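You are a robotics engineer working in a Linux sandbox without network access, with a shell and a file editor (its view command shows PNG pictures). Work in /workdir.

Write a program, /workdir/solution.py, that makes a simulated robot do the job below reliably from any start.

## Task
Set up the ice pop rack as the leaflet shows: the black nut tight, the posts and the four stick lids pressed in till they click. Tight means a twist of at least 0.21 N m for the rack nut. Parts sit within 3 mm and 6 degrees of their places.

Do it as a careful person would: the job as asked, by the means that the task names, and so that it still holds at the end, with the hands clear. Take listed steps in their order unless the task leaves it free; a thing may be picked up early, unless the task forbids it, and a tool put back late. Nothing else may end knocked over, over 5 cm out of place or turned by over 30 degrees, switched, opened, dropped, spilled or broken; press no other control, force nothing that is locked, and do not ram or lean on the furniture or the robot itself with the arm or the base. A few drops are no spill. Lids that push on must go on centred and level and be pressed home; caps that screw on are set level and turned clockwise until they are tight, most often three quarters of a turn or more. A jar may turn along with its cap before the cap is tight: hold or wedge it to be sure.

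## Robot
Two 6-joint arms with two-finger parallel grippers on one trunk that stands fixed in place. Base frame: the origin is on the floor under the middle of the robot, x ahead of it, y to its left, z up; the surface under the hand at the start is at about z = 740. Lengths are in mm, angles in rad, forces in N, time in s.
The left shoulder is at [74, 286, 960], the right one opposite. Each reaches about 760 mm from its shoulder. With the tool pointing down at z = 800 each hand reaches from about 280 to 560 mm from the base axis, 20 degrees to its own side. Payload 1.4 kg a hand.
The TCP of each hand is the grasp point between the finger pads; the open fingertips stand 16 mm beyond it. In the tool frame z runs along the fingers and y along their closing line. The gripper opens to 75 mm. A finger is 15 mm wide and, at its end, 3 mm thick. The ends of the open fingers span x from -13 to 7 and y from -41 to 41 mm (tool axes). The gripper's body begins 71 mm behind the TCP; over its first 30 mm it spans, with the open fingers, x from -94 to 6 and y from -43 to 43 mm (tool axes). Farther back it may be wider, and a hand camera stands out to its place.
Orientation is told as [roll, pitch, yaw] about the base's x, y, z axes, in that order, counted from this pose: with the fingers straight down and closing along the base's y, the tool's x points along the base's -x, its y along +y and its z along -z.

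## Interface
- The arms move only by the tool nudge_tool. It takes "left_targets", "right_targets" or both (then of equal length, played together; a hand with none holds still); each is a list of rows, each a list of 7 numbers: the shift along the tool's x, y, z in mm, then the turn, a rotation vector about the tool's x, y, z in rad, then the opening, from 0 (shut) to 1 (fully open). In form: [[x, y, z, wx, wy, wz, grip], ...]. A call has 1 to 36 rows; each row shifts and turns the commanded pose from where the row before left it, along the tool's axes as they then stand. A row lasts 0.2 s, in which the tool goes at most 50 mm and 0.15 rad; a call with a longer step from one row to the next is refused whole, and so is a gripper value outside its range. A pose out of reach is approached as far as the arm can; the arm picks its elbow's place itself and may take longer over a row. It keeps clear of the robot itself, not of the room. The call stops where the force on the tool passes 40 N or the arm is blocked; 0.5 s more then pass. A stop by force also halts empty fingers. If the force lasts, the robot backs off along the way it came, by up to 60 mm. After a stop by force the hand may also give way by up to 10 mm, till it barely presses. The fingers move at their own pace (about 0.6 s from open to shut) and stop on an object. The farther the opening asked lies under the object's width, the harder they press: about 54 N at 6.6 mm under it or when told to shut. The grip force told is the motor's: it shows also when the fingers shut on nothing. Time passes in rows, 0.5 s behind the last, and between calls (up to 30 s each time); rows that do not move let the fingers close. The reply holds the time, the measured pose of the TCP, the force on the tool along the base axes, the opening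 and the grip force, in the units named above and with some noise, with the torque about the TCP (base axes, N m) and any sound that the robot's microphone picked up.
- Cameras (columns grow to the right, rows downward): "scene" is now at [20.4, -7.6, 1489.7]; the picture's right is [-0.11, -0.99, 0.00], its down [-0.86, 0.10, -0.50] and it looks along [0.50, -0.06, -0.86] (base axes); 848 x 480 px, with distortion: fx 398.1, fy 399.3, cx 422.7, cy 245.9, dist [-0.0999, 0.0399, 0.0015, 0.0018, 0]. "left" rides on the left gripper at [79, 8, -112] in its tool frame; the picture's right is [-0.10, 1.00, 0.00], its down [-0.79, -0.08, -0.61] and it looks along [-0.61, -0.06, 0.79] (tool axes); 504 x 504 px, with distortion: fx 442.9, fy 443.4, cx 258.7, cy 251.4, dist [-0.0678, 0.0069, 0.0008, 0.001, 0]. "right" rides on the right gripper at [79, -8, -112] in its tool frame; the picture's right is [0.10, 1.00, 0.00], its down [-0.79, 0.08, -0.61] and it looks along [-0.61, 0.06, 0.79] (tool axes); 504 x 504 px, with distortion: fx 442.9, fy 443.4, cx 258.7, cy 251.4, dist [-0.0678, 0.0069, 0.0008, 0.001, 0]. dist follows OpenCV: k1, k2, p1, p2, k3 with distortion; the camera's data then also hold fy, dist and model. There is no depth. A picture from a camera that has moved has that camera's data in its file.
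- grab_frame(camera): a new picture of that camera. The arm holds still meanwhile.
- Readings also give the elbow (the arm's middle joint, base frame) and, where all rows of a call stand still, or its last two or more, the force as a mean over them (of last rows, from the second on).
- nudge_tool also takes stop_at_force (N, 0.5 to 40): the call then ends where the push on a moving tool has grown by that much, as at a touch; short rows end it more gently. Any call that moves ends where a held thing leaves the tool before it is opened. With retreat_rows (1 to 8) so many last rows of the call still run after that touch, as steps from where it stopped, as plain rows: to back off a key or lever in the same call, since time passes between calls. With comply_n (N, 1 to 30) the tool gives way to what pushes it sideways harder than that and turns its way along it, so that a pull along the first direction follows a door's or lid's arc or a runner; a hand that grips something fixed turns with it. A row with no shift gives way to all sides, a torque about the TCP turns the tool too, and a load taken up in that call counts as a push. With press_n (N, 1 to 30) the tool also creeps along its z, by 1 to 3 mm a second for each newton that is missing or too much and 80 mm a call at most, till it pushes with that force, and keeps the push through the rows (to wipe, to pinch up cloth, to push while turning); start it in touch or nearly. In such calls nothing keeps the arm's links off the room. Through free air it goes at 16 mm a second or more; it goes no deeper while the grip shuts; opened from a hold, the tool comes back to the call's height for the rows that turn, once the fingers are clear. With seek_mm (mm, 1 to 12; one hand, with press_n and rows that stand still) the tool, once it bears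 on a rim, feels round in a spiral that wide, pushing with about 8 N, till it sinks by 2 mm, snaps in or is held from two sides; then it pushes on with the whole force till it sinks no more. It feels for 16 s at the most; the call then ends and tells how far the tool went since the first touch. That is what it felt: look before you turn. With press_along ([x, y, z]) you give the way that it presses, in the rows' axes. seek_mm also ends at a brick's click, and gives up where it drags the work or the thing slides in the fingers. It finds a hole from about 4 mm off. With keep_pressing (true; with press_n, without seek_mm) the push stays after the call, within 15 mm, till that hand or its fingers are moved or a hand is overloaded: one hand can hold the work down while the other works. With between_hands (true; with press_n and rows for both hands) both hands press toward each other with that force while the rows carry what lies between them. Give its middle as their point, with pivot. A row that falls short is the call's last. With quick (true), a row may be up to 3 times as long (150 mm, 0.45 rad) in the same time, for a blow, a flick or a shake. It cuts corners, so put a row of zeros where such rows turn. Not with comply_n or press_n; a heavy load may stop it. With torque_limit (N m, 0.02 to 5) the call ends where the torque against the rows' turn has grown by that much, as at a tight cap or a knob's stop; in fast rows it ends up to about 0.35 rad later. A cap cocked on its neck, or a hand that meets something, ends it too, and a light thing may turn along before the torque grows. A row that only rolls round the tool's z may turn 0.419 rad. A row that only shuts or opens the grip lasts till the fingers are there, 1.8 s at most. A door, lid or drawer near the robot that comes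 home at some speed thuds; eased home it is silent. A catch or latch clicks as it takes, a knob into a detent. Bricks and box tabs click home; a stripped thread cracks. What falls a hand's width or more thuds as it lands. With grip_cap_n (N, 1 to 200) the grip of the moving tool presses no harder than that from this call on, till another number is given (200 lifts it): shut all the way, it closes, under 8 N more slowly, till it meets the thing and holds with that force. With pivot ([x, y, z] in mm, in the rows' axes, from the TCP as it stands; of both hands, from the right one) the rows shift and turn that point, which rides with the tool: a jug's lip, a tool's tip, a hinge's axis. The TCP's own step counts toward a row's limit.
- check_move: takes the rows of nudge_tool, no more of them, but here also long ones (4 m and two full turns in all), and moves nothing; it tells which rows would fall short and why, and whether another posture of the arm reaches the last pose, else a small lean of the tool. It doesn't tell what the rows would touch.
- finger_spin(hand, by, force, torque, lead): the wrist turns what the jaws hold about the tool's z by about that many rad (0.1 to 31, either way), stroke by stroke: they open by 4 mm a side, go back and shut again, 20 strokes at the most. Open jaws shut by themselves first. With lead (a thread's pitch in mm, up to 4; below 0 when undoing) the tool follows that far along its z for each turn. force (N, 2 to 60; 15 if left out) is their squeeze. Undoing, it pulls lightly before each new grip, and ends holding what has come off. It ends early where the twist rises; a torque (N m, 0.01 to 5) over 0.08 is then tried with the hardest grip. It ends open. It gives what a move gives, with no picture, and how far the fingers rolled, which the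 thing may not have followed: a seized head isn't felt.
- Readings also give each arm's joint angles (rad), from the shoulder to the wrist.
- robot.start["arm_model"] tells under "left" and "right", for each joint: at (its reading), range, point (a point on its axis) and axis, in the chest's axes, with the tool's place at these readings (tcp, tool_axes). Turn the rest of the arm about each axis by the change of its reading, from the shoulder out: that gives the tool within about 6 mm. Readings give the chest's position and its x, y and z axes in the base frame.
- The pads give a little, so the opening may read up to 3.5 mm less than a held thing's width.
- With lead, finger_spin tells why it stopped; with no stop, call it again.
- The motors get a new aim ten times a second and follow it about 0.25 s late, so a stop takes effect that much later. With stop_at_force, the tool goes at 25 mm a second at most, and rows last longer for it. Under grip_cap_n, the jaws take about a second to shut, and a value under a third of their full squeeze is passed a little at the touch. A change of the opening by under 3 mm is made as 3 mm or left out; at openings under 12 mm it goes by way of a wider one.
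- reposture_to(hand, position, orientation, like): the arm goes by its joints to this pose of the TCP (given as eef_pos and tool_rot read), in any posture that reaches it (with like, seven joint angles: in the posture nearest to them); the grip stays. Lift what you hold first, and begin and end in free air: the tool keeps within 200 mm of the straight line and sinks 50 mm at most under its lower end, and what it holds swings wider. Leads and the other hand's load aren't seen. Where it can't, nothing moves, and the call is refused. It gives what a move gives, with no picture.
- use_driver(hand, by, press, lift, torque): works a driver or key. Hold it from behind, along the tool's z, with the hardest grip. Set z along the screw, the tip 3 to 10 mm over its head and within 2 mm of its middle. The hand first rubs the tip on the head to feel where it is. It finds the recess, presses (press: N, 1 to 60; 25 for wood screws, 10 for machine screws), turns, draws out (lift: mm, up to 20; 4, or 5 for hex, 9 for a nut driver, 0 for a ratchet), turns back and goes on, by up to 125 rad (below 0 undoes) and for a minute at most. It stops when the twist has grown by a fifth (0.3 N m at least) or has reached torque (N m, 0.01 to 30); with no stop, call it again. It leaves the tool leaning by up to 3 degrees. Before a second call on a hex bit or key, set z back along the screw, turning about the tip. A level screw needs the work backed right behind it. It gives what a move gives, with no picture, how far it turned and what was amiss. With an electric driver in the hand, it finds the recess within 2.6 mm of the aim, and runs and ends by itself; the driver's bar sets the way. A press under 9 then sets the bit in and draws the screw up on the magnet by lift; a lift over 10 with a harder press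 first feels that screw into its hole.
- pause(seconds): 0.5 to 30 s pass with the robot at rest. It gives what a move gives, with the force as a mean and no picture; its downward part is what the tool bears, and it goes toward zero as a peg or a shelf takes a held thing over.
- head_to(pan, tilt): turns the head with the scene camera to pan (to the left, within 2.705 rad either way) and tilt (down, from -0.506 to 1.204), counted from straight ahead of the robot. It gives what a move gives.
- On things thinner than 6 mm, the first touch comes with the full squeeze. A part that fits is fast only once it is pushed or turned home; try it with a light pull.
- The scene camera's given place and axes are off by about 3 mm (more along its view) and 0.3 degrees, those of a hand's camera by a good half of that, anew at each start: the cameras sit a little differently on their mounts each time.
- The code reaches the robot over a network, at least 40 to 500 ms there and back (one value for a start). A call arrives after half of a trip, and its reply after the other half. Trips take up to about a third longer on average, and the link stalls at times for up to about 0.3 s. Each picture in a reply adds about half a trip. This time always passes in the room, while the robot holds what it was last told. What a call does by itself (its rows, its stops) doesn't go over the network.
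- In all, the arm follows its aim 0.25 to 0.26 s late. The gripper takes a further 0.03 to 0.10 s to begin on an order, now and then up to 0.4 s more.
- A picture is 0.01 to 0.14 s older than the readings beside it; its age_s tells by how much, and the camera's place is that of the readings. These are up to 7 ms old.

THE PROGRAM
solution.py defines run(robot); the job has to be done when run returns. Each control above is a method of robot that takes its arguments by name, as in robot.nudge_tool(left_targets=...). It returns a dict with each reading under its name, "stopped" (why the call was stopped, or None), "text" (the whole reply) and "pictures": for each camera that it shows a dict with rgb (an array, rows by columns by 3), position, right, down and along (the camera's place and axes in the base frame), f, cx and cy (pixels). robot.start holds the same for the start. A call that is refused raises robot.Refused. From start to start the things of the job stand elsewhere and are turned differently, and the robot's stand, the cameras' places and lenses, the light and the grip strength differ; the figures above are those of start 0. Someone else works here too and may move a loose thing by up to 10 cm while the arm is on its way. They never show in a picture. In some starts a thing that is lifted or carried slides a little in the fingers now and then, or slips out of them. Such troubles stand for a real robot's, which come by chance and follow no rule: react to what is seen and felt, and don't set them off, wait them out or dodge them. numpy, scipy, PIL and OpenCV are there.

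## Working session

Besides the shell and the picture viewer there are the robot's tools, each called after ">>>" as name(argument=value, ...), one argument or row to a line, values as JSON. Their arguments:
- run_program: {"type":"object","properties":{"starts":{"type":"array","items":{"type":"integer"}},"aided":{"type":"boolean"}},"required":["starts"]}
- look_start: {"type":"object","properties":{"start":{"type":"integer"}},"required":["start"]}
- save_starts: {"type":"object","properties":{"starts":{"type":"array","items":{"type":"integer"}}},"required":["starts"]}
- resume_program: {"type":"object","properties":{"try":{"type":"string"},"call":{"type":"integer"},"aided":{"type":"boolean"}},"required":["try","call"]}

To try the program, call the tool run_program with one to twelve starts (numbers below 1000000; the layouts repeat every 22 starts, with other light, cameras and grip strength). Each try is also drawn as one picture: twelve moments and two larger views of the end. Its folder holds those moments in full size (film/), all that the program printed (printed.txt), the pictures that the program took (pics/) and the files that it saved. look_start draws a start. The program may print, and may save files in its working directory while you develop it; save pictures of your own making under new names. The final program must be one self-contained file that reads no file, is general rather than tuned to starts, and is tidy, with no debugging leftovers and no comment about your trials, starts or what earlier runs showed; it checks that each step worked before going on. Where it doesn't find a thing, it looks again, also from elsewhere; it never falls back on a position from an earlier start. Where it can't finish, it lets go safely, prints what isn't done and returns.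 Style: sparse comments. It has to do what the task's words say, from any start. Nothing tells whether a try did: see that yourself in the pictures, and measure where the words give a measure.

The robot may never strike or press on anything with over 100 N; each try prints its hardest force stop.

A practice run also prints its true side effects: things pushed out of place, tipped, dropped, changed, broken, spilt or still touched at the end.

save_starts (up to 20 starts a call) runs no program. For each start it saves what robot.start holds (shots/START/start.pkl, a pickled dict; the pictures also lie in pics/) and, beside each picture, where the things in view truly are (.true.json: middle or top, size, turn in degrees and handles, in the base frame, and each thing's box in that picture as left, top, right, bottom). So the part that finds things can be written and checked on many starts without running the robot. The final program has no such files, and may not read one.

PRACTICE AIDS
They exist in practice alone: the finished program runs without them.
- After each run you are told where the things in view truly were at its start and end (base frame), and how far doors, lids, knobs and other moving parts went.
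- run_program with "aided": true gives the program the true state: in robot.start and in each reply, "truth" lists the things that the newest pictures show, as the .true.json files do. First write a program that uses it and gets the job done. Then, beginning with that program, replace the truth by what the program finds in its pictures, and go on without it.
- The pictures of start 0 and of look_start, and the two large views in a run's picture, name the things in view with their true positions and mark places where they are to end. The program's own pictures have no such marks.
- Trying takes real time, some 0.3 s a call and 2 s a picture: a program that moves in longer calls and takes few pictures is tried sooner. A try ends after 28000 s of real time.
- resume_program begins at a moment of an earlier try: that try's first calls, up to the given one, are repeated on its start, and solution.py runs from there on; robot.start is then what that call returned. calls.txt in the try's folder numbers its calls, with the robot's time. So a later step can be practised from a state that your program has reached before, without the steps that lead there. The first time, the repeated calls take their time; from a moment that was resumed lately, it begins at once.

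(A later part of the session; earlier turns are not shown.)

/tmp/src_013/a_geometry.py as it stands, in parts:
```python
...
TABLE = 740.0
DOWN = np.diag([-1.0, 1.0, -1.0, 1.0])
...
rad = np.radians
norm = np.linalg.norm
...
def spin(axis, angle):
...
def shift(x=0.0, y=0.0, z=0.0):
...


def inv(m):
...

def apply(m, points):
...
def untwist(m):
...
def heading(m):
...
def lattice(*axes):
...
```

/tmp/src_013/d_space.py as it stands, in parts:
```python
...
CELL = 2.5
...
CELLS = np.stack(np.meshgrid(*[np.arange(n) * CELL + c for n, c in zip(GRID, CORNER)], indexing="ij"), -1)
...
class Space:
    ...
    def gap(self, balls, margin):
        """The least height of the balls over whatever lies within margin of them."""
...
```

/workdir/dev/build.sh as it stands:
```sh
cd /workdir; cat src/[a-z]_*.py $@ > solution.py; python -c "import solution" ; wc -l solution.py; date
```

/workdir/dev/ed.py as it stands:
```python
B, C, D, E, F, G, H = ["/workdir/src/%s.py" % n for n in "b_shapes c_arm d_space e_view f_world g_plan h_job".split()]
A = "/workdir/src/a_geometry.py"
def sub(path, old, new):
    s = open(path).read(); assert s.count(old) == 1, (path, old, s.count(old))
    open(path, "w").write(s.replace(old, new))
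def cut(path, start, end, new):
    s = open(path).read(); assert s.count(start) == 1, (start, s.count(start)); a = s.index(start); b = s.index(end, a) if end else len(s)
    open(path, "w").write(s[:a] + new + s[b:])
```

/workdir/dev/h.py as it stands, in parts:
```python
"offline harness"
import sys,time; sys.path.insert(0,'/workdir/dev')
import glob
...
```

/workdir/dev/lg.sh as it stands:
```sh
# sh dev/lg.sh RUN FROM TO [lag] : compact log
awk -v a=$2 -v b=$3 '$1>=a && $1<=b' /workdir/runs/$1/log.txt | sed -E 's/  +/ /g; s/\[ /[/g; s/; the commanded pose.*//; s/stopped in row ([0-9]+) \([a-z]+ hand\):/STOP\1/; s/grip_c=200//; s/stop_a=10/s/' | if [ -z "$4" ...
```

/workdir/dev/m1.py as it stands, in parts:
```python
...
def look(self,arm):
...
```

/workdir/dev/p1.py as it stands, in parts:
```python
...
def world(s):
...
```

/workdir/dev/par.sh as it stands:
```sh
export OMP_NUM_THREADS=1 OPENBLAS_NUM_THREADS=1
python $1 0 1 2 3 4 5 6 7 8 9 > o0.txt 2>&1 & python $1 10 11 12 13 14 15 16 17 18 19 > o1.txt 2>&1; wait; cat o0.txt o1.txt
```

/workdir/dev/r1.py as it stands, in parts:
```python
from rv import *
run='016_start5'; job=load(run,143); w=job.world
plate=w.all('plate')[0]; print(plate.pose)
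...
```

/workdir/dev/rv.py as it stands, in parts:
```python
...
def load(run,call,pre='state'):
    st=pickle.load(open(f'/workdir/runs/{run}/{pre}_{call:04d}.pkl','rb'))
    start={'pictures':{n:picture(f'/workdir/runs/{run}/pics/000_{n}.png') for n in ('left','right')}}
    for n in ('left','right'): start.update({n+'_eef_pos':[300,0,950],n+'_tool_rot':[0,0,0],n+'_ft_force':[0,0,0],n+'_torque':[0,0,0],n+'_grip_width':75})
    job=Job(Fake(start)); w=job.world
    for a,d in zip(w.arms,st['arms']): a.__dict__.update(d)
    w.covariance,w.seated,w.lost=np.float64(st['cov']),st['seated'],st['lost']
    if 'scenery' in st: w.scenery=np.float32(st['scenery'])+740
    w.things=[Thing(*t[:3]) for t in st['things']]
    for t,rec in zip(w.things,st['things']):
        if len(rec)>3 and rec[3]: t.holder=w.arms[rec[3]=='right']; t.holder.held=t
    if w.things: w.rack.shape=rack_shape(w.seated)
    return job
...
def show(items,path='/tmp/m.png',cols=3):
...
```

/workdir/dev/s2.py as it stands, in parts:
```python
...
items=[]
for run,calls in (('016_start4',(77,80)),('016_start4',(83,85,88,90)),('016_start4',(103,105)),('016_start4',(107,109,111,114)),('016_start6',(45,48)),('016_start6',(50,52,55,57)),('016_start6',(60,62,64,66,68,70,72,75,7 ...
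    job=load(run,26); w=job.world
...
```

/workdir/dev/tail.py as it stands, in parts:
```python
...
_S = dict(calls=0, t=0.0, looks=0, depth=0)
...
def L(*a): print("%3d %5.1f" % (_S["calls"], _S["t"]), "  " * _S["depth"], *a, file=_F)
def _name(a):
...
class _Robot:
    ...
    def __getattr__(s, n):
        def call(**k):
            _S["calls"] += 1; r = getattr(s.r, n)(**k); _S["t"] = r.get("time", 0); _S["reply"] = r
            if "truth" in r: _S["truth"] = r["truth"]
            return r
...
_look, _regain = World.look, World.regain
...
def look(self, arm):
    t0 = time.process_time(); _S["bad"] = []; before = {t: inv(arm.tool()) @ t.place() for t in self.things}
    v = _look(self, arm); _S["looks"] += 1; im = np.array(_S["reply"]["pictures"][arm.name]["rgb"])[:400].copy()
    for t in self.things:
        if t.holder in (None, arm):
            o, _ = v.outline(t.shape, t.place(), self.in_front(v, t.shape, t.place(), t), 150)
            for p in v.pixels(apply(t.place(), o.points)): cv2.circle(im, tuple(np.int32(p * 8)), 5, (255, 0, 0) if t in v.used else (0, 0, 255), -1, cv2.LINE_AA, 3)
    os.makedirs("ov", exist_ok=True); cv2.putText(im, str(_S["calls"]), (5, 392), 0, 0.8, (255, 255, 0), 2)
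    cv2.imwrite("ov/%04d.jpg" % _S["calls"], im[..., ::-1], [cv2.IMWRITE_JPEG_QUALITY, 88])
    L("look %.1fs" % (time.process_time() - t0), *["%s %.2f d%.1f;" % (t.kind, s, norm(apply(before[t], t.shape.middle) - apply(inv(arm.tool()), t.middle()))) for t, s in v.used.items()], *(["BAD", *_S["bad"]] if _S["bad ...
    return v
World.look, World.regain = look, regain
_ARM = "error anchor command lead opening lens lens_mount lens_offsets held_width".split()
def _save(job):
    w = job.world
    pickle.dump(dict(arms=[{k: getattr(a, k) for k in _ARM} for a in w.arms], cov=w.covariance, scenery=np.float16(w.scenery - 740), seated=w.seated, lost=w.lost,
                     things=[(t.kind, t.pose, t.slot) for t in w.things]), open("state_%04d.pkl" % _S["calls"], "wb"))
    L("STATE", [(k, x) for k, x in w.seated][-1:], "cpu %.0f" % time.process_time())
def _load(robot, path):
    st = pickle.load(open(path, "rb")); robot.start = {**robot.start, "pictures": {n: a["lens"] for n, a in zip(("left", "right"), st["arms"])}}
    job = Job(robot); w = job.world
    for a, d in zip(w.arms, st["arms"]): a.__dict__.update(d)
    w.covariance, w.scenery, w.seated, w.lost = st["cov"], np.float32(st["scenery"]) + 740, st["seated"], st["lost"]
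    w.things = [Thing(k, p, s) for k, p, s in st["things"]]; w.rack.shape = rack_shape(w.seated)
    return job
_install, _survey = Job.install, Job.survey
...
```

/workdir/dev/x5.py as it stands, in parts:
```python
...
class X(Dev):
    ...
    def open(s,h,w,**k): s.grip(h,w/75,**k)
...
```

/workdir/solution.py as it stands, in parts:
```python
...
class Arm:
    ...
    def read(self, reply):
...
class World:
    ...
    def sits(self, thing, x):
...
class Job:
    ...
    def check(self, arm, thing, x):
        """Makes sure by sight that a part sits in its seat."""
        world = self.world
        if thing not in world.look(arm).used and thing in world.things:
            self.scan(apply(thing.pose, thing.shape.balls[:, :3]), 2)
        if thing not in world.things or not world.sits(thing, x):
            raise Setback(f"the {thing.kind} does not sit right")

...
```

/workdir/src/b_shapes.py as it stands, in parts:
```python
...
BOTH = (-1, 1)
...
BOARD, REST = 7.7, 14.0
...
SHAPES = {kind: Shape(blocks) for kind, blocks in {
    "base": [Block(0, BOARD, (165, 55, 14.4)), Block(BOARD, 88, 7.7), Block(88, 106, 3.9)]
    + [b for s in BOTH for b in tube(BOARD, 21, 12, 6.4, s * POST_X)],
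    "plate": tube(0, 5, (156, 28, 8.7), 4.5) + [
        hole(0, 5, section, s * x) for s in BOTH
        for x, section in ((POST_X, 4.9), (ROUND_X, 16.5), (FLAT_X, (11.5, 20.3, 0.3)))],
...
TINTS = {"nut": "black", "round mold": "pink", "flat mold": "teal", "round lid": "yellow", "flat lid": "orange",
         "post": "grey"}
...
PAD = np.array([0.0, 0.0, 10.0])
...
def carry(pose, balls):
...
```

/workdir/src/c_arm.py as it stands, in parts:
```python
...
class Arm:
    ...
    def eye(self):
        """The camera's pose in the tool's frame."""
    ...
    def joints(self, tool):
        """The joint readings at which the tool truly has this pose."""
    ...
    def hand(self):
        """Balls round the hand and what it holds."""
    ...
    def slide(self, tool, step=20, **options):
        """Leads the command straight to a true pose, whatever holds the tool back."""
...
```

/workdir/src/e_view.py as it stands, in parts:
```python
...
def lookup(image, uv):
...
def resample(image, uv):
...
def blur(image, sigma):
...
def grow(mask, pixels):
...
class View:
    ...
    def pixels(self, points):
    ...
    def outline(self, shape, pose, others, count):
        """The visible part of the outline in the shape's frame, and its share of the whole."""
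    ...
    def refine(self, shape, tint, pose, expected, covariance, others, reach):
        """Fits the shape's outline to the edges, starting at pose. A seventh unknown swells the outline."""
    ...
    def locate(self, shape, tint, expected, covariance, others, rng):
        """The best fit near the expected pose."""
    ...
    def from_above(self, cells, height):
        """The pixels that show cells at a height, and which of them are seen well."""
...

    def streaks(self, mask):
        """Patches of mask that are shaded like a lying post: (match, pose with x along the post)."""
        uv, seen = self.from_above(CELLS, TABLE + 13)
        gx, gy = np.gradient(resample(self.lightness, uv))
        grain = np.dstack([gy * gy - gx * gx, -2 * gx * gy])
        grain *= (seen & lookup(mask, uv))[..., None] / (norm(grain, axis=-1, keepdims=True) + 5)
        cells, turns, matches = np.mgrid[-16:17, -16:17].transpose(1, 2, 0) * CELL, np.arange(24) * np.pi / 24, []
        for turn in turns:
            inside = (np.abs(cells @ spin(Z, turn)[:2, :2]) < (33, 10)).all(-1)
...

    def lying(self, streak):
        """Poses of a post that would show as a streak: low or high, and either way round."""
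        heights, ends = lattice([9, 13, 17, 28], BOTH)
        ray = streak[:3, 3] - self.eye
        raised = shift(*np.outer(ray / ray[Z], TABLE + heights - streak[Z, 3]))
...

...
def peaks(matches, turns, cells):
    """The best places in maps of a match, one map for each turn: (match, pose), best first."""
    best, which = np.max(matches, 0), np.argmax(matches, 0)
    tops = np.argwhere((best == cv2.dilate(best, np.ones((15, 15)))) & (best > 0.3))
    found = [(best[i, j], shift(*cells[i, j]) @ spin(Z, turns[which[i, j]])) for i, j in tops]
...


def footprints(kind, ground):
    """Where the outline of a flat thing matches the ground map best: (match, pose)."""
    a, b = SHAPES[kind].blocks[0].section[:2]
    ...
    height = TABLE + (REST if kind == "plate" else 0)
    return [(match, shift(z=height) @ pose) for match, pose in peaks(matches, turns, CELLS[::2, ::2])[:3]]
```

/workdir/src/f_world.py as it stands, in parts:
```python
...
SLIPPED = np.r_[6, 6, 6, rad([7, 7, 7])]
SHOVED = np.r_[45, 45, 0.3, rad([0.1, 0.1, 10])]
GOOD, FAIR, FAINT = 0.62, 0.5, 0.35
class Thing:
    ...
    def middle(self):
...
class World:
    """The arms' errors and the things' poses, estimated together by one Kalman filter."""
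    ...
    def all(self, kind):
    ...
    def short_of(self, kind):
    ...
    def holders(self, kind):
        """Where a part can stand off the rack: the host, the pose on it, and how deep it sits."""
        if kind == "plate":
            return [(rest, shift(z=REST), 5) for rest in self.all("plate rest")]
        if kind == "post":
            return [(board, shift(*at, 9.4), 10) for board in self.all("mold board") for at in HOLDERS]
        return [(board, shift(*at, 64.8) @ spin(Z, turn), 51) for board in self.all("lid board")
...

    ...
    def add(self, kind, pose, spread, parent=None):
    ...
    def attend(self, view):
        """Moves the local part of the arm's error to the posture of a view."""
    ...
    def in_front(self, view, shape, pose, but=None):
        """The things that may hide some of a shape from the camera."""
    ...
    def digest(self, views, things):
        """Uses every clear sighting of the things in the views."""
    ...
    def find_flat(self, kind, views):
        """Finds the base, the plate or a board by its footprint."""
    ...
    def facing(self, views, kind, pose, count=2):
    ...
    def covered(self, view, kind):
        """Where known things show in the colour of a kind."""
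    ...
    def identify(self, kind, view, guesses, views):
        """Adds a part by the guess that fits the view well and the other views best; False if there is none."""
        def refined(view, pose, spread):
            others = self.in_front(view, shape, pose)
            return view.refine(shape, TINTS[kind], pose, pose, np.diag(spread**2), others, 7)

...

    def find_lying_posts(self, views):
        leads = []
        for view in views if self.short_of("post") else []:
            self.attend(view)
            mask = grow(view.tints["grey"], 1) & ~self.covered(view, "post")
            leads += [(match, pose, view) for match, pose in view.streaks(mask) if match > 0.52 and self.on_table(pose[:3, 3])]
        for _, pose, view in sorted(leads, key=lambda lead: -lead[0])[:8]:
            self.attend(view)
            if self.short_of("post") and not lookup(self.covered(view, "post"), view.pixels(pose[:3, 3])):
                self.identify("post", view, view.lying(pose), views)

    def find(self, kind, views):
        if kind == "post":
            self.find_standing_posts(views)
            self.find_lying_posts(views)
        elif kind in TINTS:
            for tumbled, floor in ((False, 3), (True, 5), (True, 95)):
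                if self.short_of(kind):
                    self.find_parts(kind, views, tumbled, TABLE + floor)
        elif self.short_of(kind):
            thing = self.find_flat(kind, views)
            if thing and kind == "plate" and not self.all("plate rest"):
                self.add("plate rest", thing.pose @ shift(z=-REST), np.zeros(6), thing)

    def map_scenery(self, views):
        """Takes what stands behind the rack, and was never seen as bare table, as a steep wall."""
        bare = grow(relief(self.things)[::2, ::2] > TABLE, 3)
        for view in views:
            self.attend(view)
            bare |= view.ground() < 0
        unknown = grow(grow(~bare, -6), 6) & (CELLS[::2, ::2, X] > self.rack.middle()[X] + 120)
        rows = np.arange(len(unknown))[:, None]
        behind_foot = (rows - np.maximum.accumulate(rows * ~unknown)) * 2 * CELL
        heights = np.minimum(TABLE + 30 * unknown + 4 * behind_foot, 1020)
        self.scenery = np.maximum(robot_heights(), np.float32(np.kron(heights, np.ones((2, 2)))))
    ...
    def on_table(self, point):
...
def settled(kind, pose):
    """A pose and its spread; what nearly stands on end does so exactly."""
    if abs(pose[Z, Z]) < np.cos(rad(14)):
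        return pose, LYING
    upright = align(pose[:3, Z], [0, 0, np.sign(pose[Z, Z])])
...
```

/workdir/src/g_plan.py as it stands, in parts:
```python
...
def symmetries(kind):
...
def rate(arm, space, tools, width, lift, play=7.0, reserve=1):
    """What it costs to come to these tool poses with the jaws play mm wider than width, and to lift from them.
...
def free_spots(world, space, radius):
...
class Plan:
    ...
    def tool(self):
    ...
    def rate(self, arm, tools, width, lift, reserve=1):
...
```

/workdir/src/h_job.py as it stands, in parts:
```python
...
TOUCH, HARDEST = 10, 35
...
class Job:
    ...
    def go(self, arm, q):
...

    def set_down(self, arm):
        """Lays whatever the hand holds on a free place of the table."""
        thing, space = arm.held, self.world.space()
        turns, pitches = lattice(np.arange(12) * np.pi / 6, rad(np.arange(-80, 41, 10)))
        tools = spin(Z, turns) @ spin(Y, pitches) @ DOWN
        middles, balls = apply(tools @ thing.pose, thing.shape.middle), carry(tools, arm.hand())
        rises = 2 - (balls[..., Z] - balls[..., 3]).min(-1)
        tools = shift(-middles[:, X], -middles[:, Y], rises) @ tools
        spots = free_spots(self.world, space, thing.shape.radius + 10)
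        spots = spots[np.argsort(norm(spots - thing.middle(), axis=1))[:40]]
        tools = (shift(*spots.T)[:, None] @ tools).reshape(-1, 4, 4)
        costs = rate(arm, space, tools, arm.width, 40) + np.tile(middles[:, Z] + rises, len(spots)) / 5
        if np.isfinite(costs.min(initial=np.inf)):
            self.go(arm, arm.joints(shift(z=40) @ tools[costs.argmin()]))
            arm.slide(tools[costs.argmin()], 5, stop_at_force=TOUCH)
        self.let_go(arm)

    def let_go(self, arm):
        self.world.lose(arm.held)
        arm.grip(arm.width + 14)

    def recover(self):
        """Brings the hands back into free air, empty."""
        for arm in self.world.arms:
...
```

View /tmp/m.png

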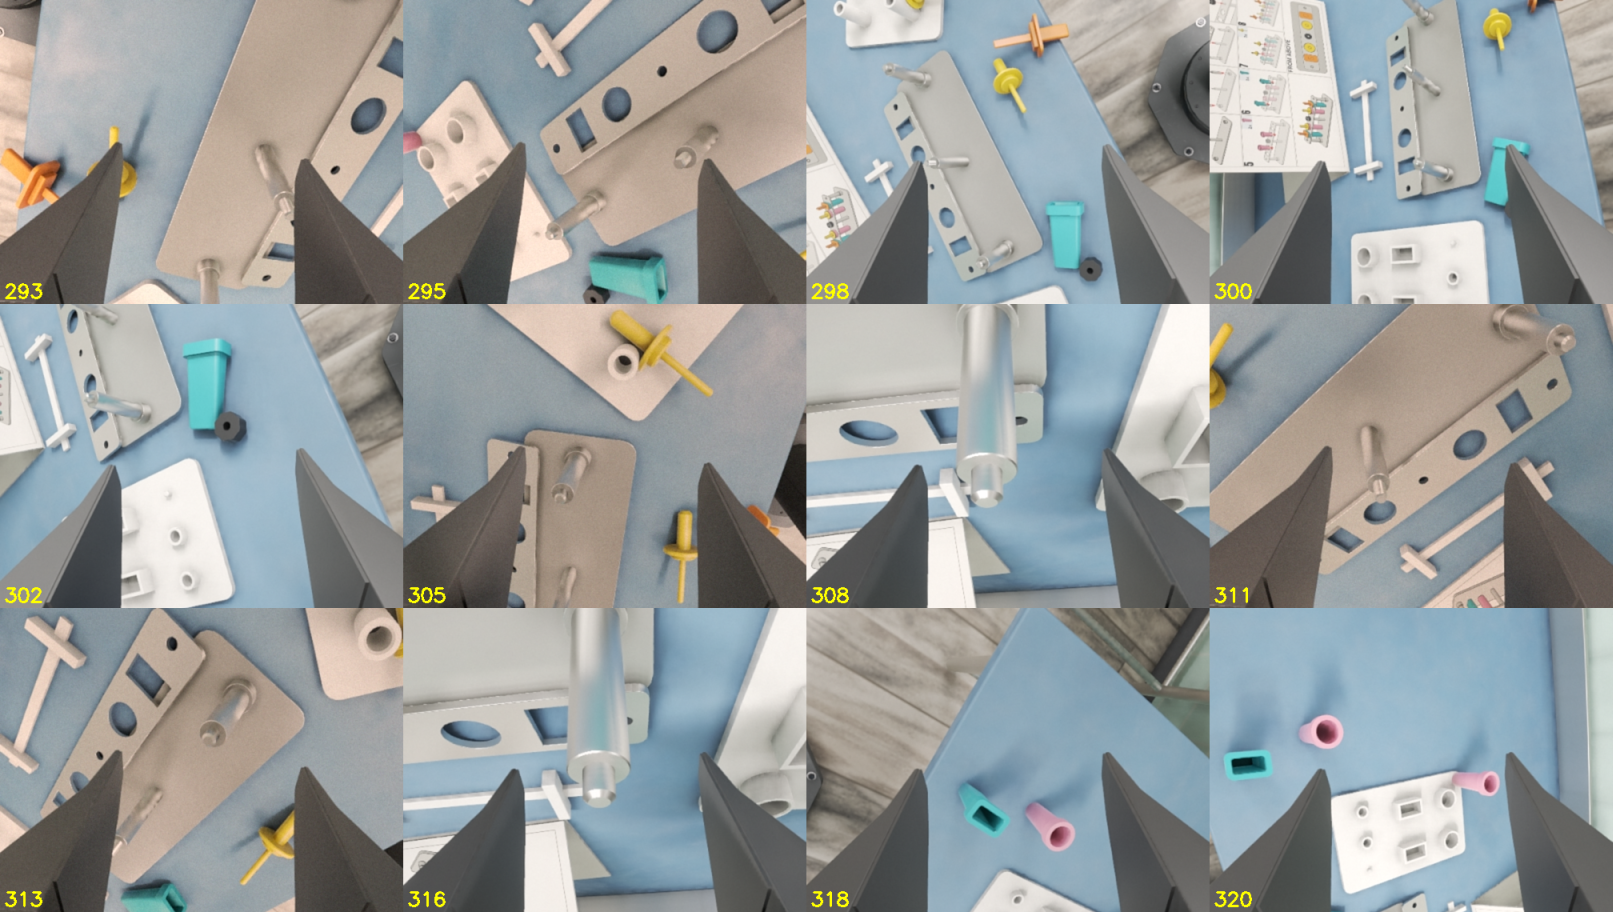

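```bash
cd /workdir/dev && cat > /tmp/e8.py <<'EOF'
import sys; sys.path.insert(0,'/workdir/dev')
from ed import *
cut(E,'    def streaks(self, mask):','    def lying(self','''    def grain_map(self, mask, height):
        """The directions of the edges as seen from above, with their angles doubled."""
        uv, seen = self.from_above(CELLS, height)
        gx, gy = np.gradient(resample(self.lightness, uv))
        grain = np.dstack([gy * gy - gx * gx, -2 * gx * gy])
        return grain * (seen & lookup(mask, uv))[..., None] / (norm(grain, axis=-1, keepdims=True) + 5), seen

''')
cut(E,'def footprints(kind, ground):','    """Where the outline of a flat','''def traces(grain, points, tangents, every):
    """Where a pattern of edges matches a grain map best, on a grid of every so many cells: (match, pose)."""
    grain, turns, matches = blur(grain, 0.5 * every)[::every, ::every], np.arange(45) * np.pi / 45, []
    half = int(norm(points, axis=1).max() / (every * CELL)) + 1
    for turn in turns:
        template, angles = np.zeros((2, 2 * half + 1, 2 * half + 1)), 2 * (np.arctan2(tangents[:, Y], tangents[:, X]) + turn)
        i, j = np.int32(apply(spin(Z, turn), points)[:, :2].T / (every * CELL) + half + 0.5)
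        np.add.at(template, (slice(None), i, j), np.array([np.cos(angles), np.sin(angles)]) / len(points))
        matches.append(sum(cv2.filter2D(grain[..., k], -1, template[k]) for k in (0, 1)))
    return peaks(matches, turns, CELLS[::every, ::every])


def footprints(kind, ground):
''')
sub(E,'(best > 0.3))','(best > 0.15))')
sub(E,'peaks(matches, turns, CELLS[::2, ::2])[:3]]','peaks(matches, turns, CELLS[::2, ::2])[:3] if match > 0.3]')
sub(E,'''    def lying(self, streak):
        """Poses of a post that would show as a streak: low or high, and either way round."""
        heights, ends = lattice([9, 13, 17, 28], BOTH)
''','''    def lying(self, streak):
        """Poses of a post that would show as a streak along x: low or high, and either way round."""
        heights, ends = lattice([9, 13, 17, 28], BOTH)
''')
cut(F,'    def find_lying_posts(self','    def find(self','''    def find_lying_posts(self, views):
        """Finds posts by the streaks of light along them."""
        body, leads = np.transpose(lattice(np.arange(-32, 33), np.arange(-9, 10), [0])), []
        for view in views if self.short_of("post") else []:
            self.attend(view)
            grain = view.grain_map(grow(view.tints["grey"], 1) & ~self.covered(view, "post"), TABLE + 13)[0]
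            leads += [(match, shift(z=TABLE + 13) @ pose, view) for match, pose in traces(grain, body, np.eye(3)[:1].repeat(len(body), 0), 1)
                      if match > 0.52 and self.on_table(pose[:3, 3])]
        for _, pose, view in sorted(leads, key=lambda lead: -lead[0])[:8]:
            self.attend(view)
            if self.short_of("post") and not lookup(self.covered(view, "post"), view.pixels(pose[:3, 3])):
                self.identify("post", view, view.lying(pose), views)

    def find_fallen_plate(self, views):
        """Finds the plate by its edges, at whatever height it has come to rest."""
        shape, leads = SHAPES["plate"], []
        edges = shape.outline(np.array([0, 0, 1e4]), 2e-4)
        for height in TABLE + np.array([7, 19, 40, 65, 95]):
            maps = []
            for view in views:
                self.attend(view)
                maps.append(view.grain_map(view.clear, height))
            grain, seen = (np.sum(a, 0) for a in zip(*maps))
            leads += [(match, shift(z=height - 5) @ pose) for match, pose in
                      traces(grain / (seen[..., None] + 0.3), edges.points, edges.tangents, 2)[:3] if self.on_table(pose[:3, 3])]
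        for _, pose in sorted(leads, key=lambda lead: -lead[0])[:6]:
            view = self.facing(views, "plate", pose)[0]
            self.attend(view)
            others = self.in_front(view, shape, pose)
            guesses = [view.locate(shape, "solid", pose, np.diag(FALLEN**2), others, self.rng).pose for _ in range(4)]
            if self.identify("plate", view, guesses, views):
                return

''')
sub(F,'''        elif self.short_of(kind):
            thing = self.find_flat(kind, views)
            if thing and kind == "plate" and not self.all("plate rest"):
''','''        elif self.short_of(kind) and kind == "plate" and self.all("plate rest"):
            self.find_fallen_plate(views)
        elif self.short_of(kind):
            thing = self.find_flat(kind, views)
            if thing and kind == "plate":
''')
sub(F,'view.refine(shape, TINTS[kind], pose, pose','view.refine(shape, TINTS.get(kind, "solid"), pose, pose')
sub(F,'''    if abs(pose[Z, Z]) < np.cos(rad(14)):
''','''    if kind == "plate":
        return pose, SLIPPED / 2
    if abs(pose[Z, Z]) < np.cos(rad(14)):
''')
sub(F,'SHOVED = ','FALLEN = np.r_[5, 5, 9, rad([7, 7, 2])]\nSHOVED = ')
EOF
python /tmp/e8.py; cat > s5.py <<'EOF'
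from rv import *
items=[]
_t=traces
def traces(*a):
    r=_t(*a); print('      ',[(round(float(m),2),*p[:2,3].round(),round(np.degrees(heading(p)))) for m,p in r[:3]]); return r
import h; h.traces=traces if len(sys.argv)>1 else _t
for run,st,calls in (('016_start5',143,(293,295)),('016_start5',143,(298,300,302,305)),('016_start5',143,(311,313)),('016_start4',26,(103,105)),('016_start6',26,(50,52,55,57))):
    job=load(run,st); w=job.world
    w.things=[t for t in w.things if t.kind!='plate']
    vs=[view(job,run,c) for c in calls]; w.digest(vs,w.things)
    t0=time.time(); w.find('plate',vs)
    print(run,calls,'%.1fs'%(time.time()-t0))
    for t in w.all('plate'): print('   ',t.middle(),t.pose[:3,Z],[round(v.used.get(t,0),2) for v in vs])
    for v in vs[:2]: w.attend(v); items.append((v,[(t.shape,t.pose) for t in w.all('plate')]))
show(items[:6],cols=3)
EOF
python s5.py 1 | sed 's/np.float64//g'; python s2.py | sed 's/np.float64//g' | cut -c1-100
```

```text
       [(0.36, (590.0), (-45.0), 88), (0.15, (535.0), (0.0), 88)]
       [(0.3, (585.0), (-50.0), 88)]
       [(0.17, (580.0), (-65.0), 88)]
       []
       []
016_start5 (293, 295) 5.7s
    [589.   -47.71 747.87] [ 0.19 -0.    0.98] [(0.81), (0.83)]
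       [(0.39, (590.0), (-50.0), 88), (0.22, (710.0), (-115.0), 96), (0.18, (625.0), (130.0), 176)]
       [(0.3, (585.0), (-45.0), 88), (0.2, (700.0), (-120.0), 96), (0.17, (630.0), (185.0), 176)]
       [(0.2, (570.0), (-35.0), 92), (0.17, (680.0), (-100.0), 96), (0.15, (425.0), (50.0), 92)]
       [(0.15, (550.0), (-25.0), 88)]
       []
016_start5 (298, 300, 302, 305) 6.2s
    [591.5  -48.88 746.49] [0.19 0.   0.98] [(0.74), (0.83), (0.74), 0]
       [(0.43, (590.0), (-50.0), 88), (0.17, (535.0), (-65.0), 88), (0.16, (645.0), (-45.0), 88)]
       [(0.34, (585.0), (-50.0), 88)]
       [(0.22, (575.0), (-50.0), 92)]
       []
       []
016_start5 (311, 313) 5.1s
    [590.27 -48.29 748.25] [ 0.19 -0.01  0.98] [(0.9), (0.79)]
       [(0.39, (610.0), (50.0), 88), (0.23, (550.0), (60.0), 88)]
       [(0.43, (600.0), (50.0), 88), (0.23, (545.0), (60.0), 88)]
       [(0.32, (590.0), (55.0), 88), (0.17, (535.0), (85.0), 88)]
       [(0.28, (575.0), (55.0), 92)]
       [(0.21, (555.0), (50.0), 92)]
016_start4 (103, 105) 5.5s
    [603.46  51.45 755.06] [ 0.06 -0.01  1.  ] [(0.79), (0.74)]
       [(0.25, (545.0), (-10.0), 92), (0.18, (545.0), (35.0), 88), (0.16, (540.0), (235.0), 92)]
       [(0.31, (540.0), (-15.0), 92), (0.19, (535.0), (95.0), 92), (0.17, (535.0), (140.0), 92)]
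       [(0.18, (525.0), (-20.0), 92)]
       []
       []
016_start6 (50, 52, 55, 57) 5.9s
    [541.86 -13.72 754.9 ] [ 0.05 -0.    1.  ] [0, 0, (0.76), (0.78)]
016_start4 (77, 80) 4.3s
    [544.46 127.18 751.58] [ 0.29 -0.96 -0.01] [(0.69), 0] flipped [0.69 0.61|0.57 0.45][0.37 0.26|0
016_start4 (83, 85, 88, 90) 10.7s
    [545.83 127.34 749.62] [ 0.29 -0.96 -0.01] [(0.66), (0.59), (0.6), 0] flipped [0.65 0.60|0.47 0.
016_start4 (103, 105) 5.5s
    [561.39 130.03 747.48] [ 0.21 -0.98  0.04] [(0.65), (0.7)] flipped [0.66 0.61|0.48 0.48][0.71 0.
    [496.07 148.31 745.49] [-0.43 -0.9  -0.02] [(0.76), (0.51)] flipped [0.76 0.65|0.64 0.59][0.55 0
016_start4 (107, 109, 111, 114) 9.9s
    [561.91 129.95 751.75] [ 0.29 -0.96 -0.02] [(0.67), (0.6), (0.69), (0.59)] flipped [0.64 0.61|0.
    [500.   144.22 753.64] [-0.44 -0.9  -0.  ] [(0.71), (0.62), (0.62), 0] flipped [0.69 0.67|0.63 0
016_start6 (45, 48) 4.7s
    [348.61 184.01 747.52] [-0.2  -0.97 -0.12] [(0.68), (0.64)] flipped [0.67 0.57|0.48 0.31][0.68 0
016_start6 (50, 52, 55, 57) 8.5s
    [301.52 342.64 793.5 ] [0. 0. 1.] [0, 0, 0, 0] flipped 
016_start6 (60, 62, 64, 66, 68, 70, 72, 75, 77, 79) 21.6s
    [301.35 342.64 793.49] [ 0. -0.  1.] [0, 0, 0, 0, 0, 0, 0, 0, 0, 0] flipped 
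    [347.7  186.54 753.4 ] [-0.2  -0.97 -0.12] [0, 0, (0.72), 0, 0, 0, 0, (0.58), 0, 0] flipped [0.7
```

```bash
cd /workdir/dev && cat > /tmp/e9.py <<'EOF'
import sys; sys.path.insert(0,'/workdir/dev')
from ed import *
cut(H,'    def set_down(self, arm):','    def let_go(self','''    def set_down(self, arm):
        """Lays whatever the hand holds on a free place of the table, and the plate on its rest if it can."""
        thing, space = arm.held, self.world.space()
        turns, pitches = lattice(np.arange(12) * np.pi / 6, rad(np.arange(-80, 41, 10)))
        tools = spin(Z, turns) @ spin(Y, pitches) @ DOWN
        middles, balls = apply(tools @ thing.pose, thing.shape.middle), carry(tools, arm.hand())
        rises = 2 - (balls[..., Z] - balls[..., 3]).min(-1)
        tools = shift(-middles[:, X], -middles[:, Y], rises) @ tools
        spots = free_spots(self.world, space, min(thing.shape.radius + 10, 65))
        spots = spots[np.argsort(norm(spots - thing.middle(), axis=1))[:40]]
        tools = (shift(*spots.T)[:, None] @ tools).reshape(-1, 4, 4)
        tools = tools[space.gap(carry(tools @ thing.pose, thing.shape.balls), 12) > 0]
        if thing.kind == "plate":
            rest = self.world.all("plate rest")[0]
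            tools = np.r_[rest.pose @ shift(z=REST + 1) @ symmetries("plate") @ inv(thing.pose), tools]
        costs = rate(arm, space, tools, arm.width, 40, reserve=0) + apply(tools @ thing.pose, thing.shape.middle)[:, Z] / 5
        costs[:2] -= 10 * (thing.kind == "plate")
        if np.isfinite(costs.min(initial=np.inf)):
            self.go(arm, arm.joints(shift(z=40) @ tools[costs.argmin()]))
        arm.slide(shift(z=-min(space.gap(arm.balls(arm.q, arm.hand()), 0), 200)) @ arm.tool(), 5, stop_at_force=TOUCH)
        self.let_go(arm)

''')
EOF
python /tmp/e9.py; cat m1.py
```

```text
# kinematic mock: exercises the job logic without vision
from p1 import *
import types
class Mock:
    class Refused(Exception): pass
    def __init__(s,st):
        s.start=st; s.r={k:v for k,v in st.items() if k!='pictures'}; s.t=0; s.calls=0; s.turned=0; s.gap=(1e9,); s.press=0
        s.pose={n:Arm(s,n).pose for n in('left','right')}
    def nudge_tool(s,left_targets=None,right_targets=None,**k):
        n='left' if left_targets else 'right'; rows=np.array(left_targets or right_targets); a=s.job.world.arms[n=='right']; r=s.r
        assert len(rows)<=36 and norm(rows[:,:3],axis=1).max()<=50 and norm(rows[:,3:6],axis=1).max()<=.15,rows
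        for row in rows:
            s.pose[n]=s.pose[n]@twist(row[:6]); q=solve(a.side,s.pose[n])
            if slack(q)<-.03: print('LIMIT',n,q,[f.name for f in traceback.extract_stack()[-6:-2]])
        P=s.pose[n]; r[n+'_eef_pos']=P[:3,3]; r[n+'_tool_rot']=Rotation.from_matrix(P[:3,:3]@DOWN[:3,:3]).as_euler('xyz')
        r[n+'_grip_width']=rows[-1,6]*75 or s.width-1.2; r['stopped']=None; r['text']=''; r[n+'_ft_force']=[0,0,0]
        if 'press' in [f.name for f in traceback.extract_stack()]: r['text']='heard: snap'
        tight='tighten' in [f.name for f in traceback.extract_stack()]
        if 'torque_limit' in k or tight:
            s.turned+=norm(rows[:,3:6],axis=1).sum()
            if s.turned>37.5 and not tight: r['stopped']='torque'
        r[n+'_torque']=[0,0,max(s.turned-37.5,0)*.5*tight]
        if 'screw' in [f.name for f in traceback.extract_stack()] and not rows[-1,6]: r[n+'_grip_width']=28.6
        s.t+=.2*len(rows)+.8; s.calls+=1
        return r
import traceback
def look(self,arm):
    self.robot.t+=.4; self.robot.looks+=1; return types.SimpleNamespace(used={t:.9 for t in self.things})
World.look=look
_pick=Job.pick; _put=Job.put; _drive=Job.drive;_rec=Job.install
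def pick(self,plan):
    self.world.robot.width=plan.width; OUT.append('%s %s%s%.0f'%(plan.thing.kind.replace('round ','r').replace('flat ','f'),plan.arm.name[0].upper(),'~'*int(plan.skew>0),np.degrees(np.arccos(-plan.grasp[2,2])))); _pick(self,plan)
def install(self,kind):
    try: _rec(self,kind)
    except Setback as e: OUT.append('!!'+str(e)); raise
Job.pick=pick; Job.install=install
if __name__=='__main__':
  for s in map(int,sys.argv[1:]):
    w=world(s); w.seated=[]; m=Mock(w.robot.start); m.looks=0; job=m.job=Job(m); w.robot=m; job.world=w; OUT=[]; t0=time.time()
    for a in w.arms: a.robot=m
    job.survey=lambda:None
    try: job.work(); job.park()
    except Exception as e: OUT.append('FAIL '+repr(e))
    print(s,'rss',__import__('resource').getrusage(0).ru_maxrss//1024,'cpu %.0f sim %.0f calls %d looks %d'%(time.time()-t0,m.t,m.calls,m.looks),', '.join(OUT),flush=True)
```

```bash
cd /workdir/dev && python - <<'EOF'
from ed import *
sub(H,'''        arm.slide(shift(z=-min(space.gap(arm.balls(arm.q, arm.hand()), 0), 200)) @ arm.tool(), 5, stop_at_force=TOUCH)
''','''        way_down = np.clip(space.gap(arm.balls(arm.q, arm.hand()), 0), 0, 200)
        arm.slide(shift(z=-way_down) @ arm.tool(), 5, stop_at_force=TOUCH)
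''')
sub('/workdir/dev/m1.py','World.look=look\n','World.look=look; Arm.caught=lambda self: True\n')
T='/workdir/dev/tail.py'
sub(T,'command lead opening','command lead free_lead opening')
sub(T,'''World.look, World.regain = look, regain
''','''World.look, World.regain = look, regain
_track, _identify = World.track, World.identify
def track(self, view, thing):
    old = thing.pose
    try: _track(self, view, thing)
    finally:
        d = untwist(shift(*-PAD) @ thing.pose @ inv(old) @ shift(*PAD))
        if norm(d[:3]) > 2.5 or norm(d[3:]) > 0.05: L("  tracked", d[:3], np.degrees(d[3:]))
def identify(self, kind, *a):
    r = _identify(self, kind, *a)
    if r and self.scenery.min() < 741 and _S["calls"] > 30: L("  identified", _name(self.things[-1]), self.things[-1].pose[:3, 2] * 100)
    return r
World.track, World.identify = track, identify
''')
sub(T,'''    v = _look(self, arm); _S["looks"]''','''    os.makedirs("lk", exist_ok=True)
    pickle.dump(dict(arms=[{k: getattr(a, k) for k in _ARM + ["grasp", "taken"] if k != "lens"} for a in self.arms], cov=np.float32(self.covariance), seated=self.seated, lost=self.lost,
                     things=[(t.kind, t.pose, t.slot, t.holder and t.holder.name) for t in self.things]), open("lk/look_%04d.pkl" % (_S["calls"] + 1), "wb"))
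    v = _look(self, arm); _S["looks"]''')
sub(T,'''_S["t"] = r.get("time", 0)''','''_S["t"] = r.get("time", _S["t"])''')
EOF
time sh par.sh m1.py
```

```text
0 rss 162 cpu 52 sim 792 calls 358 looks 72 post L50, post R10, post L10, plate R25, nut R10, rmold L20, rmold L40, fmold R60, fmold L70, rlid R90, rlid R10, rlid R150, rlid R80, rlid L20, flid R110, flid R80, flid R20, flid R120, flid R80, flid R10
1 rss 162 cpu 43 sim 797 calls 362 looks 71 post L50, post R10, post L10, plate L25, nut L20, rmold R20, rmold L20, fmold L40, fmold L30, rlid R60, rlid R10, rlid R100, rlid R60, rlid L20, flid R90, flid L80, flid L10, flid R140, flid R80, flid R10
2 rss 169 cpu 33 sim 714 calls 320 looks 63 post L50, post R10, post L10, plate R25, nut L20, rmold R20, rmold R20, fmold L40, fmold L30, rlid R10, rlid R70, rlid R10, flid R70, flid R20, flid R140, flid R80, flid R10
3 rss 169 cpu 41 sim 800 calls 349 looks 69 flid L110, post R50, post R10, post L10, plate L25, nut L20, rmold R10, rmold L10, fmold L10, fmold L30, rlid R60, rlid L10, rlid R110, rlid R60, rlid R10, flid L80, flid R20, flid R70, flid R20
4 rss 172 cpu 37 sim 817 calls 386 looks 71 flid R50, flid R~150, post L50, post R10, post L10, plate L25, nut L20, rmold L30, rmold L20, fmold L30, fmold R30, rlid L80, rlid R20, rlid R60, rlid R80, rlid L20, flid L50, flid L20, flid R80, flid R20
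5 rss 173 cpu 37 sim 856 calls 392 looks 73 post L60, post R10, post L10, plate R42, nut L40, rmold L50, rmold L50, fmold L50, fmold R40, rlid R60, rlid R60, rlid R30, rlid R150, rlid L80, rlid R20, flid R60, flid R40, flid L80, flid L80, flid R20
6 rss 176 cpu 45 sim 868 calls 400 looks 77 fmold R~40, post R50, post R10, post L10, rlid R150, plate L25, nut L10, rmold R20, rmold L20, fmold R20, fmold L10, rlid R80, rlid R10, rlid R130, rlid L60, rlid L10, flid R80, flid R40, flid L10, flid R60, flid R80, flid R10
7 rss 181 cpu 41 sim 791 calls 346 looks 68 flid R80, post L50, post R10, post L10, plate L25, nut R0, rmold L20, rmold L30, fmold L40, fmold L40, rlid R80, rlid R10, rlid R90, rlid R60, rlid R10, flid R20, flid R~80, flid L80, flid R10
8 rss 181 cpu 34 sim 832 calls 389 looks 72 post L50, post R10, post L10, rlid R70, plate R33, nut L20, rmold R20, rmold L20, fmold L50, fmold L30, rlid R60, rlid R20, rlid R90, rlid L20, flid R80, flid L80, flid R20, flid R140, flid L80, flid L20
9 rss 181 cpu 35 sim 759 calls 341 looks 68 flid R100, post R20, post R10, post L10, plate R25, nut R0, rmold R10, rmold R40, fmold L50, fmold L20, rlid R60, rlid R10, rlid R80, rlid R10, flid R80, flid R10, flid R90, flid R80, flid R10
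10 rss 156 cpu 43 sim 746 calls 334 looks 65 post L10, post L10, plate L25, nut L0, rmold L10, rmold L80, fmold L20, fmold L20, rlid L60, rlid R10, rlid R90, rlid L10, flid R70, flid R50, flid L10, flid R140, flid R80, flid R10
11 rss 166 cpu 37 sim 745 calls 331 looks 66 post R50, post R10, post L10, plate L25, nut L20, rmold L20, rmold L10, fmold L30, fmold L10, rlid R70, rlid R10, rlid R110, rlid R60, rlid R10, flid R80, flid R20, flid R60, flid R10
12 rss 171 cpu 52 sim 866 calls 384 looks 78 post R50, post R10, post L10, rlid R60, plate R17, nut R10, rmold R20, rmold L50, fmold L0, fmold R20, fmold L40, rlid R60, rlid R10, rlid R110, rlid L60, rlid R10, flid R150, flid R80, flid R10, flid R100, flid R80, flid R20
13 rss 171 cpu 54 sim 851 calls 374 looks 75 post R20, post R10, post L10, rlid R90, plate L25, nut R50, rmold R10, rmold L40, fmold R10, fmold L100, fmold R40, rlid R60, rlid R10, rlid R70, rlid R10, flid R70, flid L80, flid R10, flid R100, flid R80, flid R10
14 rss 174 cpu 46 sim 759 calls 344 looks 68 post R50, post R10, post L10, plate L25, nut R40, rmold R0, rmold R0, fmold L40, fmold L0, rlid R110, rlid R60, rlid R10, rlid R120, rlid R60, rlid R10, flid R80, flid R10, flid R80, flid R10
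15 rss 174 cpu 31 sim 823 calls 387 looks 71 post L50, post R10, post L10, flid R60, plate R25, nut L50, rmold L30, rmold L20, fmold L40, fmold L30, rlid R90, rlid R20, rlid R140, rlid L60, rlid L20, flid R50, flid L20, flid L60, flid R80, flid R20
16 rss 177 cpu 41 sim 826 calls 375 looks 73 post L30, post R10, post L10, plate L25, nut L10, rmold L20, rmold L20, fmold R20, fmold L10, rlid R90, rlid L20, rlid R100, rlid R60, rlid L10, flid R100, flid R80, flid L20, flid L150, flid R80, flid R10
17 rss 177 cpu 38 sim 771 calls 344 looks 69 post L10, post L10, rlid R70, plate L25, nut L0, rmold L10, rmold L0, fmold L20, fmold L40, rlid R20, rlid R40, rlid R10, flid R110, flid R80, flid R40, flid L10, flid R150, flid R80, flid R10
18 rss 187 cpu 38 sim 791 calls 356 looks 71 post R50, post R10, post L10, plate L25, nut R20, rmold L40, rmold L120, rmold L50, fmold R20, fmold R0, rlid R60, rlid R10, rlid R80, rlid R10, flid R110, flid R80, flid R10, flid R140, flid L80, flid L20
19 rss 187 cpu 33 sim 809 calls 369 looks 74 fmold R40, post R50, post R10, post L10, plate R17, nut L20, rmold R30, rmold L20, fmold R30, fmold L40, rlid R60, rlid R60, rlid R20, rlid R80, rlid R10, flid R110, flid R80, flid R20, flid R100, flid R80, flid R10
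real	6m57.211s
user	13m8.468s
sys	0m7.313s
```

```bash
cd /workdir && for s in 6 7 8 9 10; do echo -n "$s: "; awk '/J.tighten/{f=1;t=""} f&&/ - /{for(i=1;i<=NF;i++) if($i=="Tz") t=t" "$(i+1)} /STATE.*nut/{print t; exit}' runs/016_start$s/log.txt; done; W=175 sh dev/lg.sh 016_start8 176 196; echo; W=175 sh dev/lg.sh 016_start9 322 335
```

```text
6:  0.04 0.08 0.07 0.19 0.21 0.24 0.24 0.31 0.42 0.36 0.46 0.57 0.03 0.01
7:  0.01 0.23 0.18 0.19 0.17 0.29 0.34 0.55 0.48 -0.01 -0.01
8:  -0.07 0.13 0.15 0.28 0.28 0.28 0.29 0.44 0.51 0.03 -0.01
9:  0.02 0.24 0.21 0.17 0.24 0.28 0.30 0.35 0.48 0.63 0.05 -0.01
10:  0.09 0.19 0.11 0.17 0.42 0.34 0.53 0.50 0.00 -0.01
176 293.5 - r 5 at [458.2 -123. 853.6] F [3.7 -3.7 1.4] Tz -0.11 w 20.0 held [468. -45.4 834.5] s 
177 294.7 - r 3 at [458.5 -122.8 850.8] F [1.8 -3.2 3. ] Tz -0.06 w 20.0 held [468.2 -45.1 831.8] s 
178 295.9 - r 3 at [458.3 -123. 851.2] F [3.7 -1.4 1.1] Tz -0.03 w 20.0 held [468. -45.2 832.3] 
179 297.1 - r 3 at [457.7 -122.1 857. ] F [3.9 -4.1 -4. ] Tz -0.35 w 20.0 held [467.1 -44.7 837. ] 
180 298.3 - r 3 at [459.1 -122. 861.7] F [2.6 -3.3 -3.3] Tz -0.37 w 20.0 held [467.6 -44.5 841.2] 
181 299.5 - r 3 at [459.8 -121.5 861.2] F [2.8 -3.6 -1.2] Tz -0.57 w 20.0 held [468.3 -43.9 841. ] 
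182 300.7 - r 3 at [460.1 -121.2 860.6] F [3.6 -4.4 -1.5] Tz -0.64 w 20.0 held [468.2 -43.6 840.4] 
183 302.3 - r 5 at [459.7 -121.1 851.9] F [3.8 -5.3 0.5] Tz -0.65 w 20.2 held [467.7 -43.3 832.4] s 
184 303.5 - r 3 at [459.6 -120.6 848.6] F [1.8 -7.8 0.8] Tz -0.76 w 20.2 held [467.6 -42.8 829.1] s 
185 304.3 - r 1 at [459.8 -120.7 849. ] F [3.5 -6.5 0. ] Tz -0.80 w 20.2 held [467.9 -42.9 829.5] 
186 305.1 - r 1 at [452.3 -117. 848.1] F [1.3 -2.5 0.6] Tz -0.06 w 31.6 held [455.6 -38.7 829.7]  
187 306.9 - r 6 at [427.2 -103. 907.5] F [0.2 0.4 -1. ] Tz -0.01 w 31.3 
187 306.9 J.check right plate[468.1 -44.2 830.6] l0 0.0
188 0.0 look 0.4s base 0.50 d2.7; plate 0.76 d4.6;
188 0.0 !! SETBACK the plate does not sit right
188 0.0 J.install plate
188 0.0 J.pick plate[465.5 -42.6 833.1] l3 left w23 pitch25 skew0 cost0.0
189 310.9 - r 14 at [209.1 -493.2 982.2] F [1. 0. 0.3] Tz 0.02 w 75.1 
190 314.7 - l 16 at [435.8 36.9 893.4] F [-2.7 1.7 -0.8] Tz -0.02 w 75.1 
191 0.0 look 0.3s base 0.53 d1.4; plate 0.73 d0.9; flat mold 0.62 d0.7;
192 316.1 - l 1 at [435.9 36.4 893.4] F [-0.4 -0.4 -0.5] Tz 0.01 w 37.0  
193 317.4 - l 3 at [439.5 38.8 901.1] F [-0.5 -0.2 -0.5] Tz 0.00 w 37.0 
194 319.1 - l 6 at [454.9 37.2 862.3] F [0.1 -0.6 0.9] Tz -0.01 w 37.0 
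195 320.9 - l 6 at [462.7 38.1 843.8] F [-0.7 0.7 0.7] Tz -0.01 w 37.0 s 
196 321.9 - l 1 at [463.2 38. 843.2] F [-1.3 1.2 0.1] Tz -0.03 w 20.2  

322 0.0 look 0.3s lid board 0.88 d0.9; flat mold 0.96 d0.5; flat lid 0.62 d0.8;
323 631.2 - l 3 at [362.8 -44.1 925.5] F [0. 0.2 0.1] Tz 0.03 w 45.1 held [362.8 -50.1 835. ] 
324 632.0 - l 1 at [363.2 -43.7 925.8] F [-0.2 0. 0. ] Tz 0.02 w 45.1 held [363.2 -49.6 835.3] 
325 633.5 - l 4 at [363.9 -43.8 917.5] F [0.4 -0.7 0.2] Tz -0.01 w 45.1 held [363.7 -49.8 827. ] s 
326 637.1 - l 15 at [362.9 -43.7 853.9] F [-0.5 0.3 1.4] Tz -0.02 w 45.1 held [362.2 -49.4 763.4] s 
327 637.9 - l 1 at [362.4 -43.9 853.5] F [-0.5 1.6 0. ] Tz 0.00 w 45.1 held [362.1 -49.9 763. ] 
328 638.9 - l 1 at [363.2 -44.6 854.5] F [1. 0.4 1. ] Tz -0.01 w 54.9 held [362.8 -50.5 764. ]  
329 640.7 - l 6 at [365.1 7.7 882.8] F [0. 0.3 -0.4] Tz 0.02 w 54.9 
329 640.7 J.check left flat mold[363.5 -49.3 801.2] l0 -103.0
330 0.0 look 0.4s base 0.71 d1.4; lid board 0.57 d1.9; flat mold 0.88 d3.2; round lid 0.82 d1.8;
330 0.0 !! SETBACK the flat mold does not sit right
330 0.0 J.install flat mold
330 0.0 J.pick flat mold[363.4 -45.7 799.9] l4 right w47 pitch10 skew0 cost4.0
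331 646.7 - l 22 at [208.4 474.4 977.1] F [-0.9 -0.3 0.2] Tz 0.01 w 74.9 
332 651.5 - r 21 at [363.8 -65.8 908.3] F [-1.5 -0.5 0.6] Tz 0.00 w 74.9 
333 0.0 look 0.4s base 0.77 d0.5; mold board 0.75 d0.7; flat mold 0.72 d1.0;
334 653.0 - r 1 at [363.8 -65. 908.5] F [-0.8 -0.6 -0.9] Tz 0.00 w 60.9  
335 654.9 - r 6 at [363. -56.6 872.1] F [0.2 -0.4 -0.8] Tz 0.03 w 60.9 
```

```bash
cd /workdir/dev && python - <<'EOF'
from ed import *
sub(H,'''        if thing not in world.look(arm).used and thing in world.things:
''','''        if not (thing in world.look(arm).used and world.sits(thing, x)) and thing in world.things:
''')
EOF
cd .. && sh dev/build.sh dev/tail.py && python -c "import ast;ast.parse(open('solution.py').read())" && python -m pyflakes solution.py 2>/dev/null | head; (cd dev; python m1.py 3)
```

```text
2391 solution.py
3 rss 155 cpu 33 sim 800 calls 349 looks 69 flid L110, post R50, post R10, post L10, plate L25, nut L20, rmold R10, rmold L10, fmold L10, fmold L30, rlid R60, rlid L10, rlid R110, rlid R60, rlid R10, flid L80, flid R20, flid R70, flid R20
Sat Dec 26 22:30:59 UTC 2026
```

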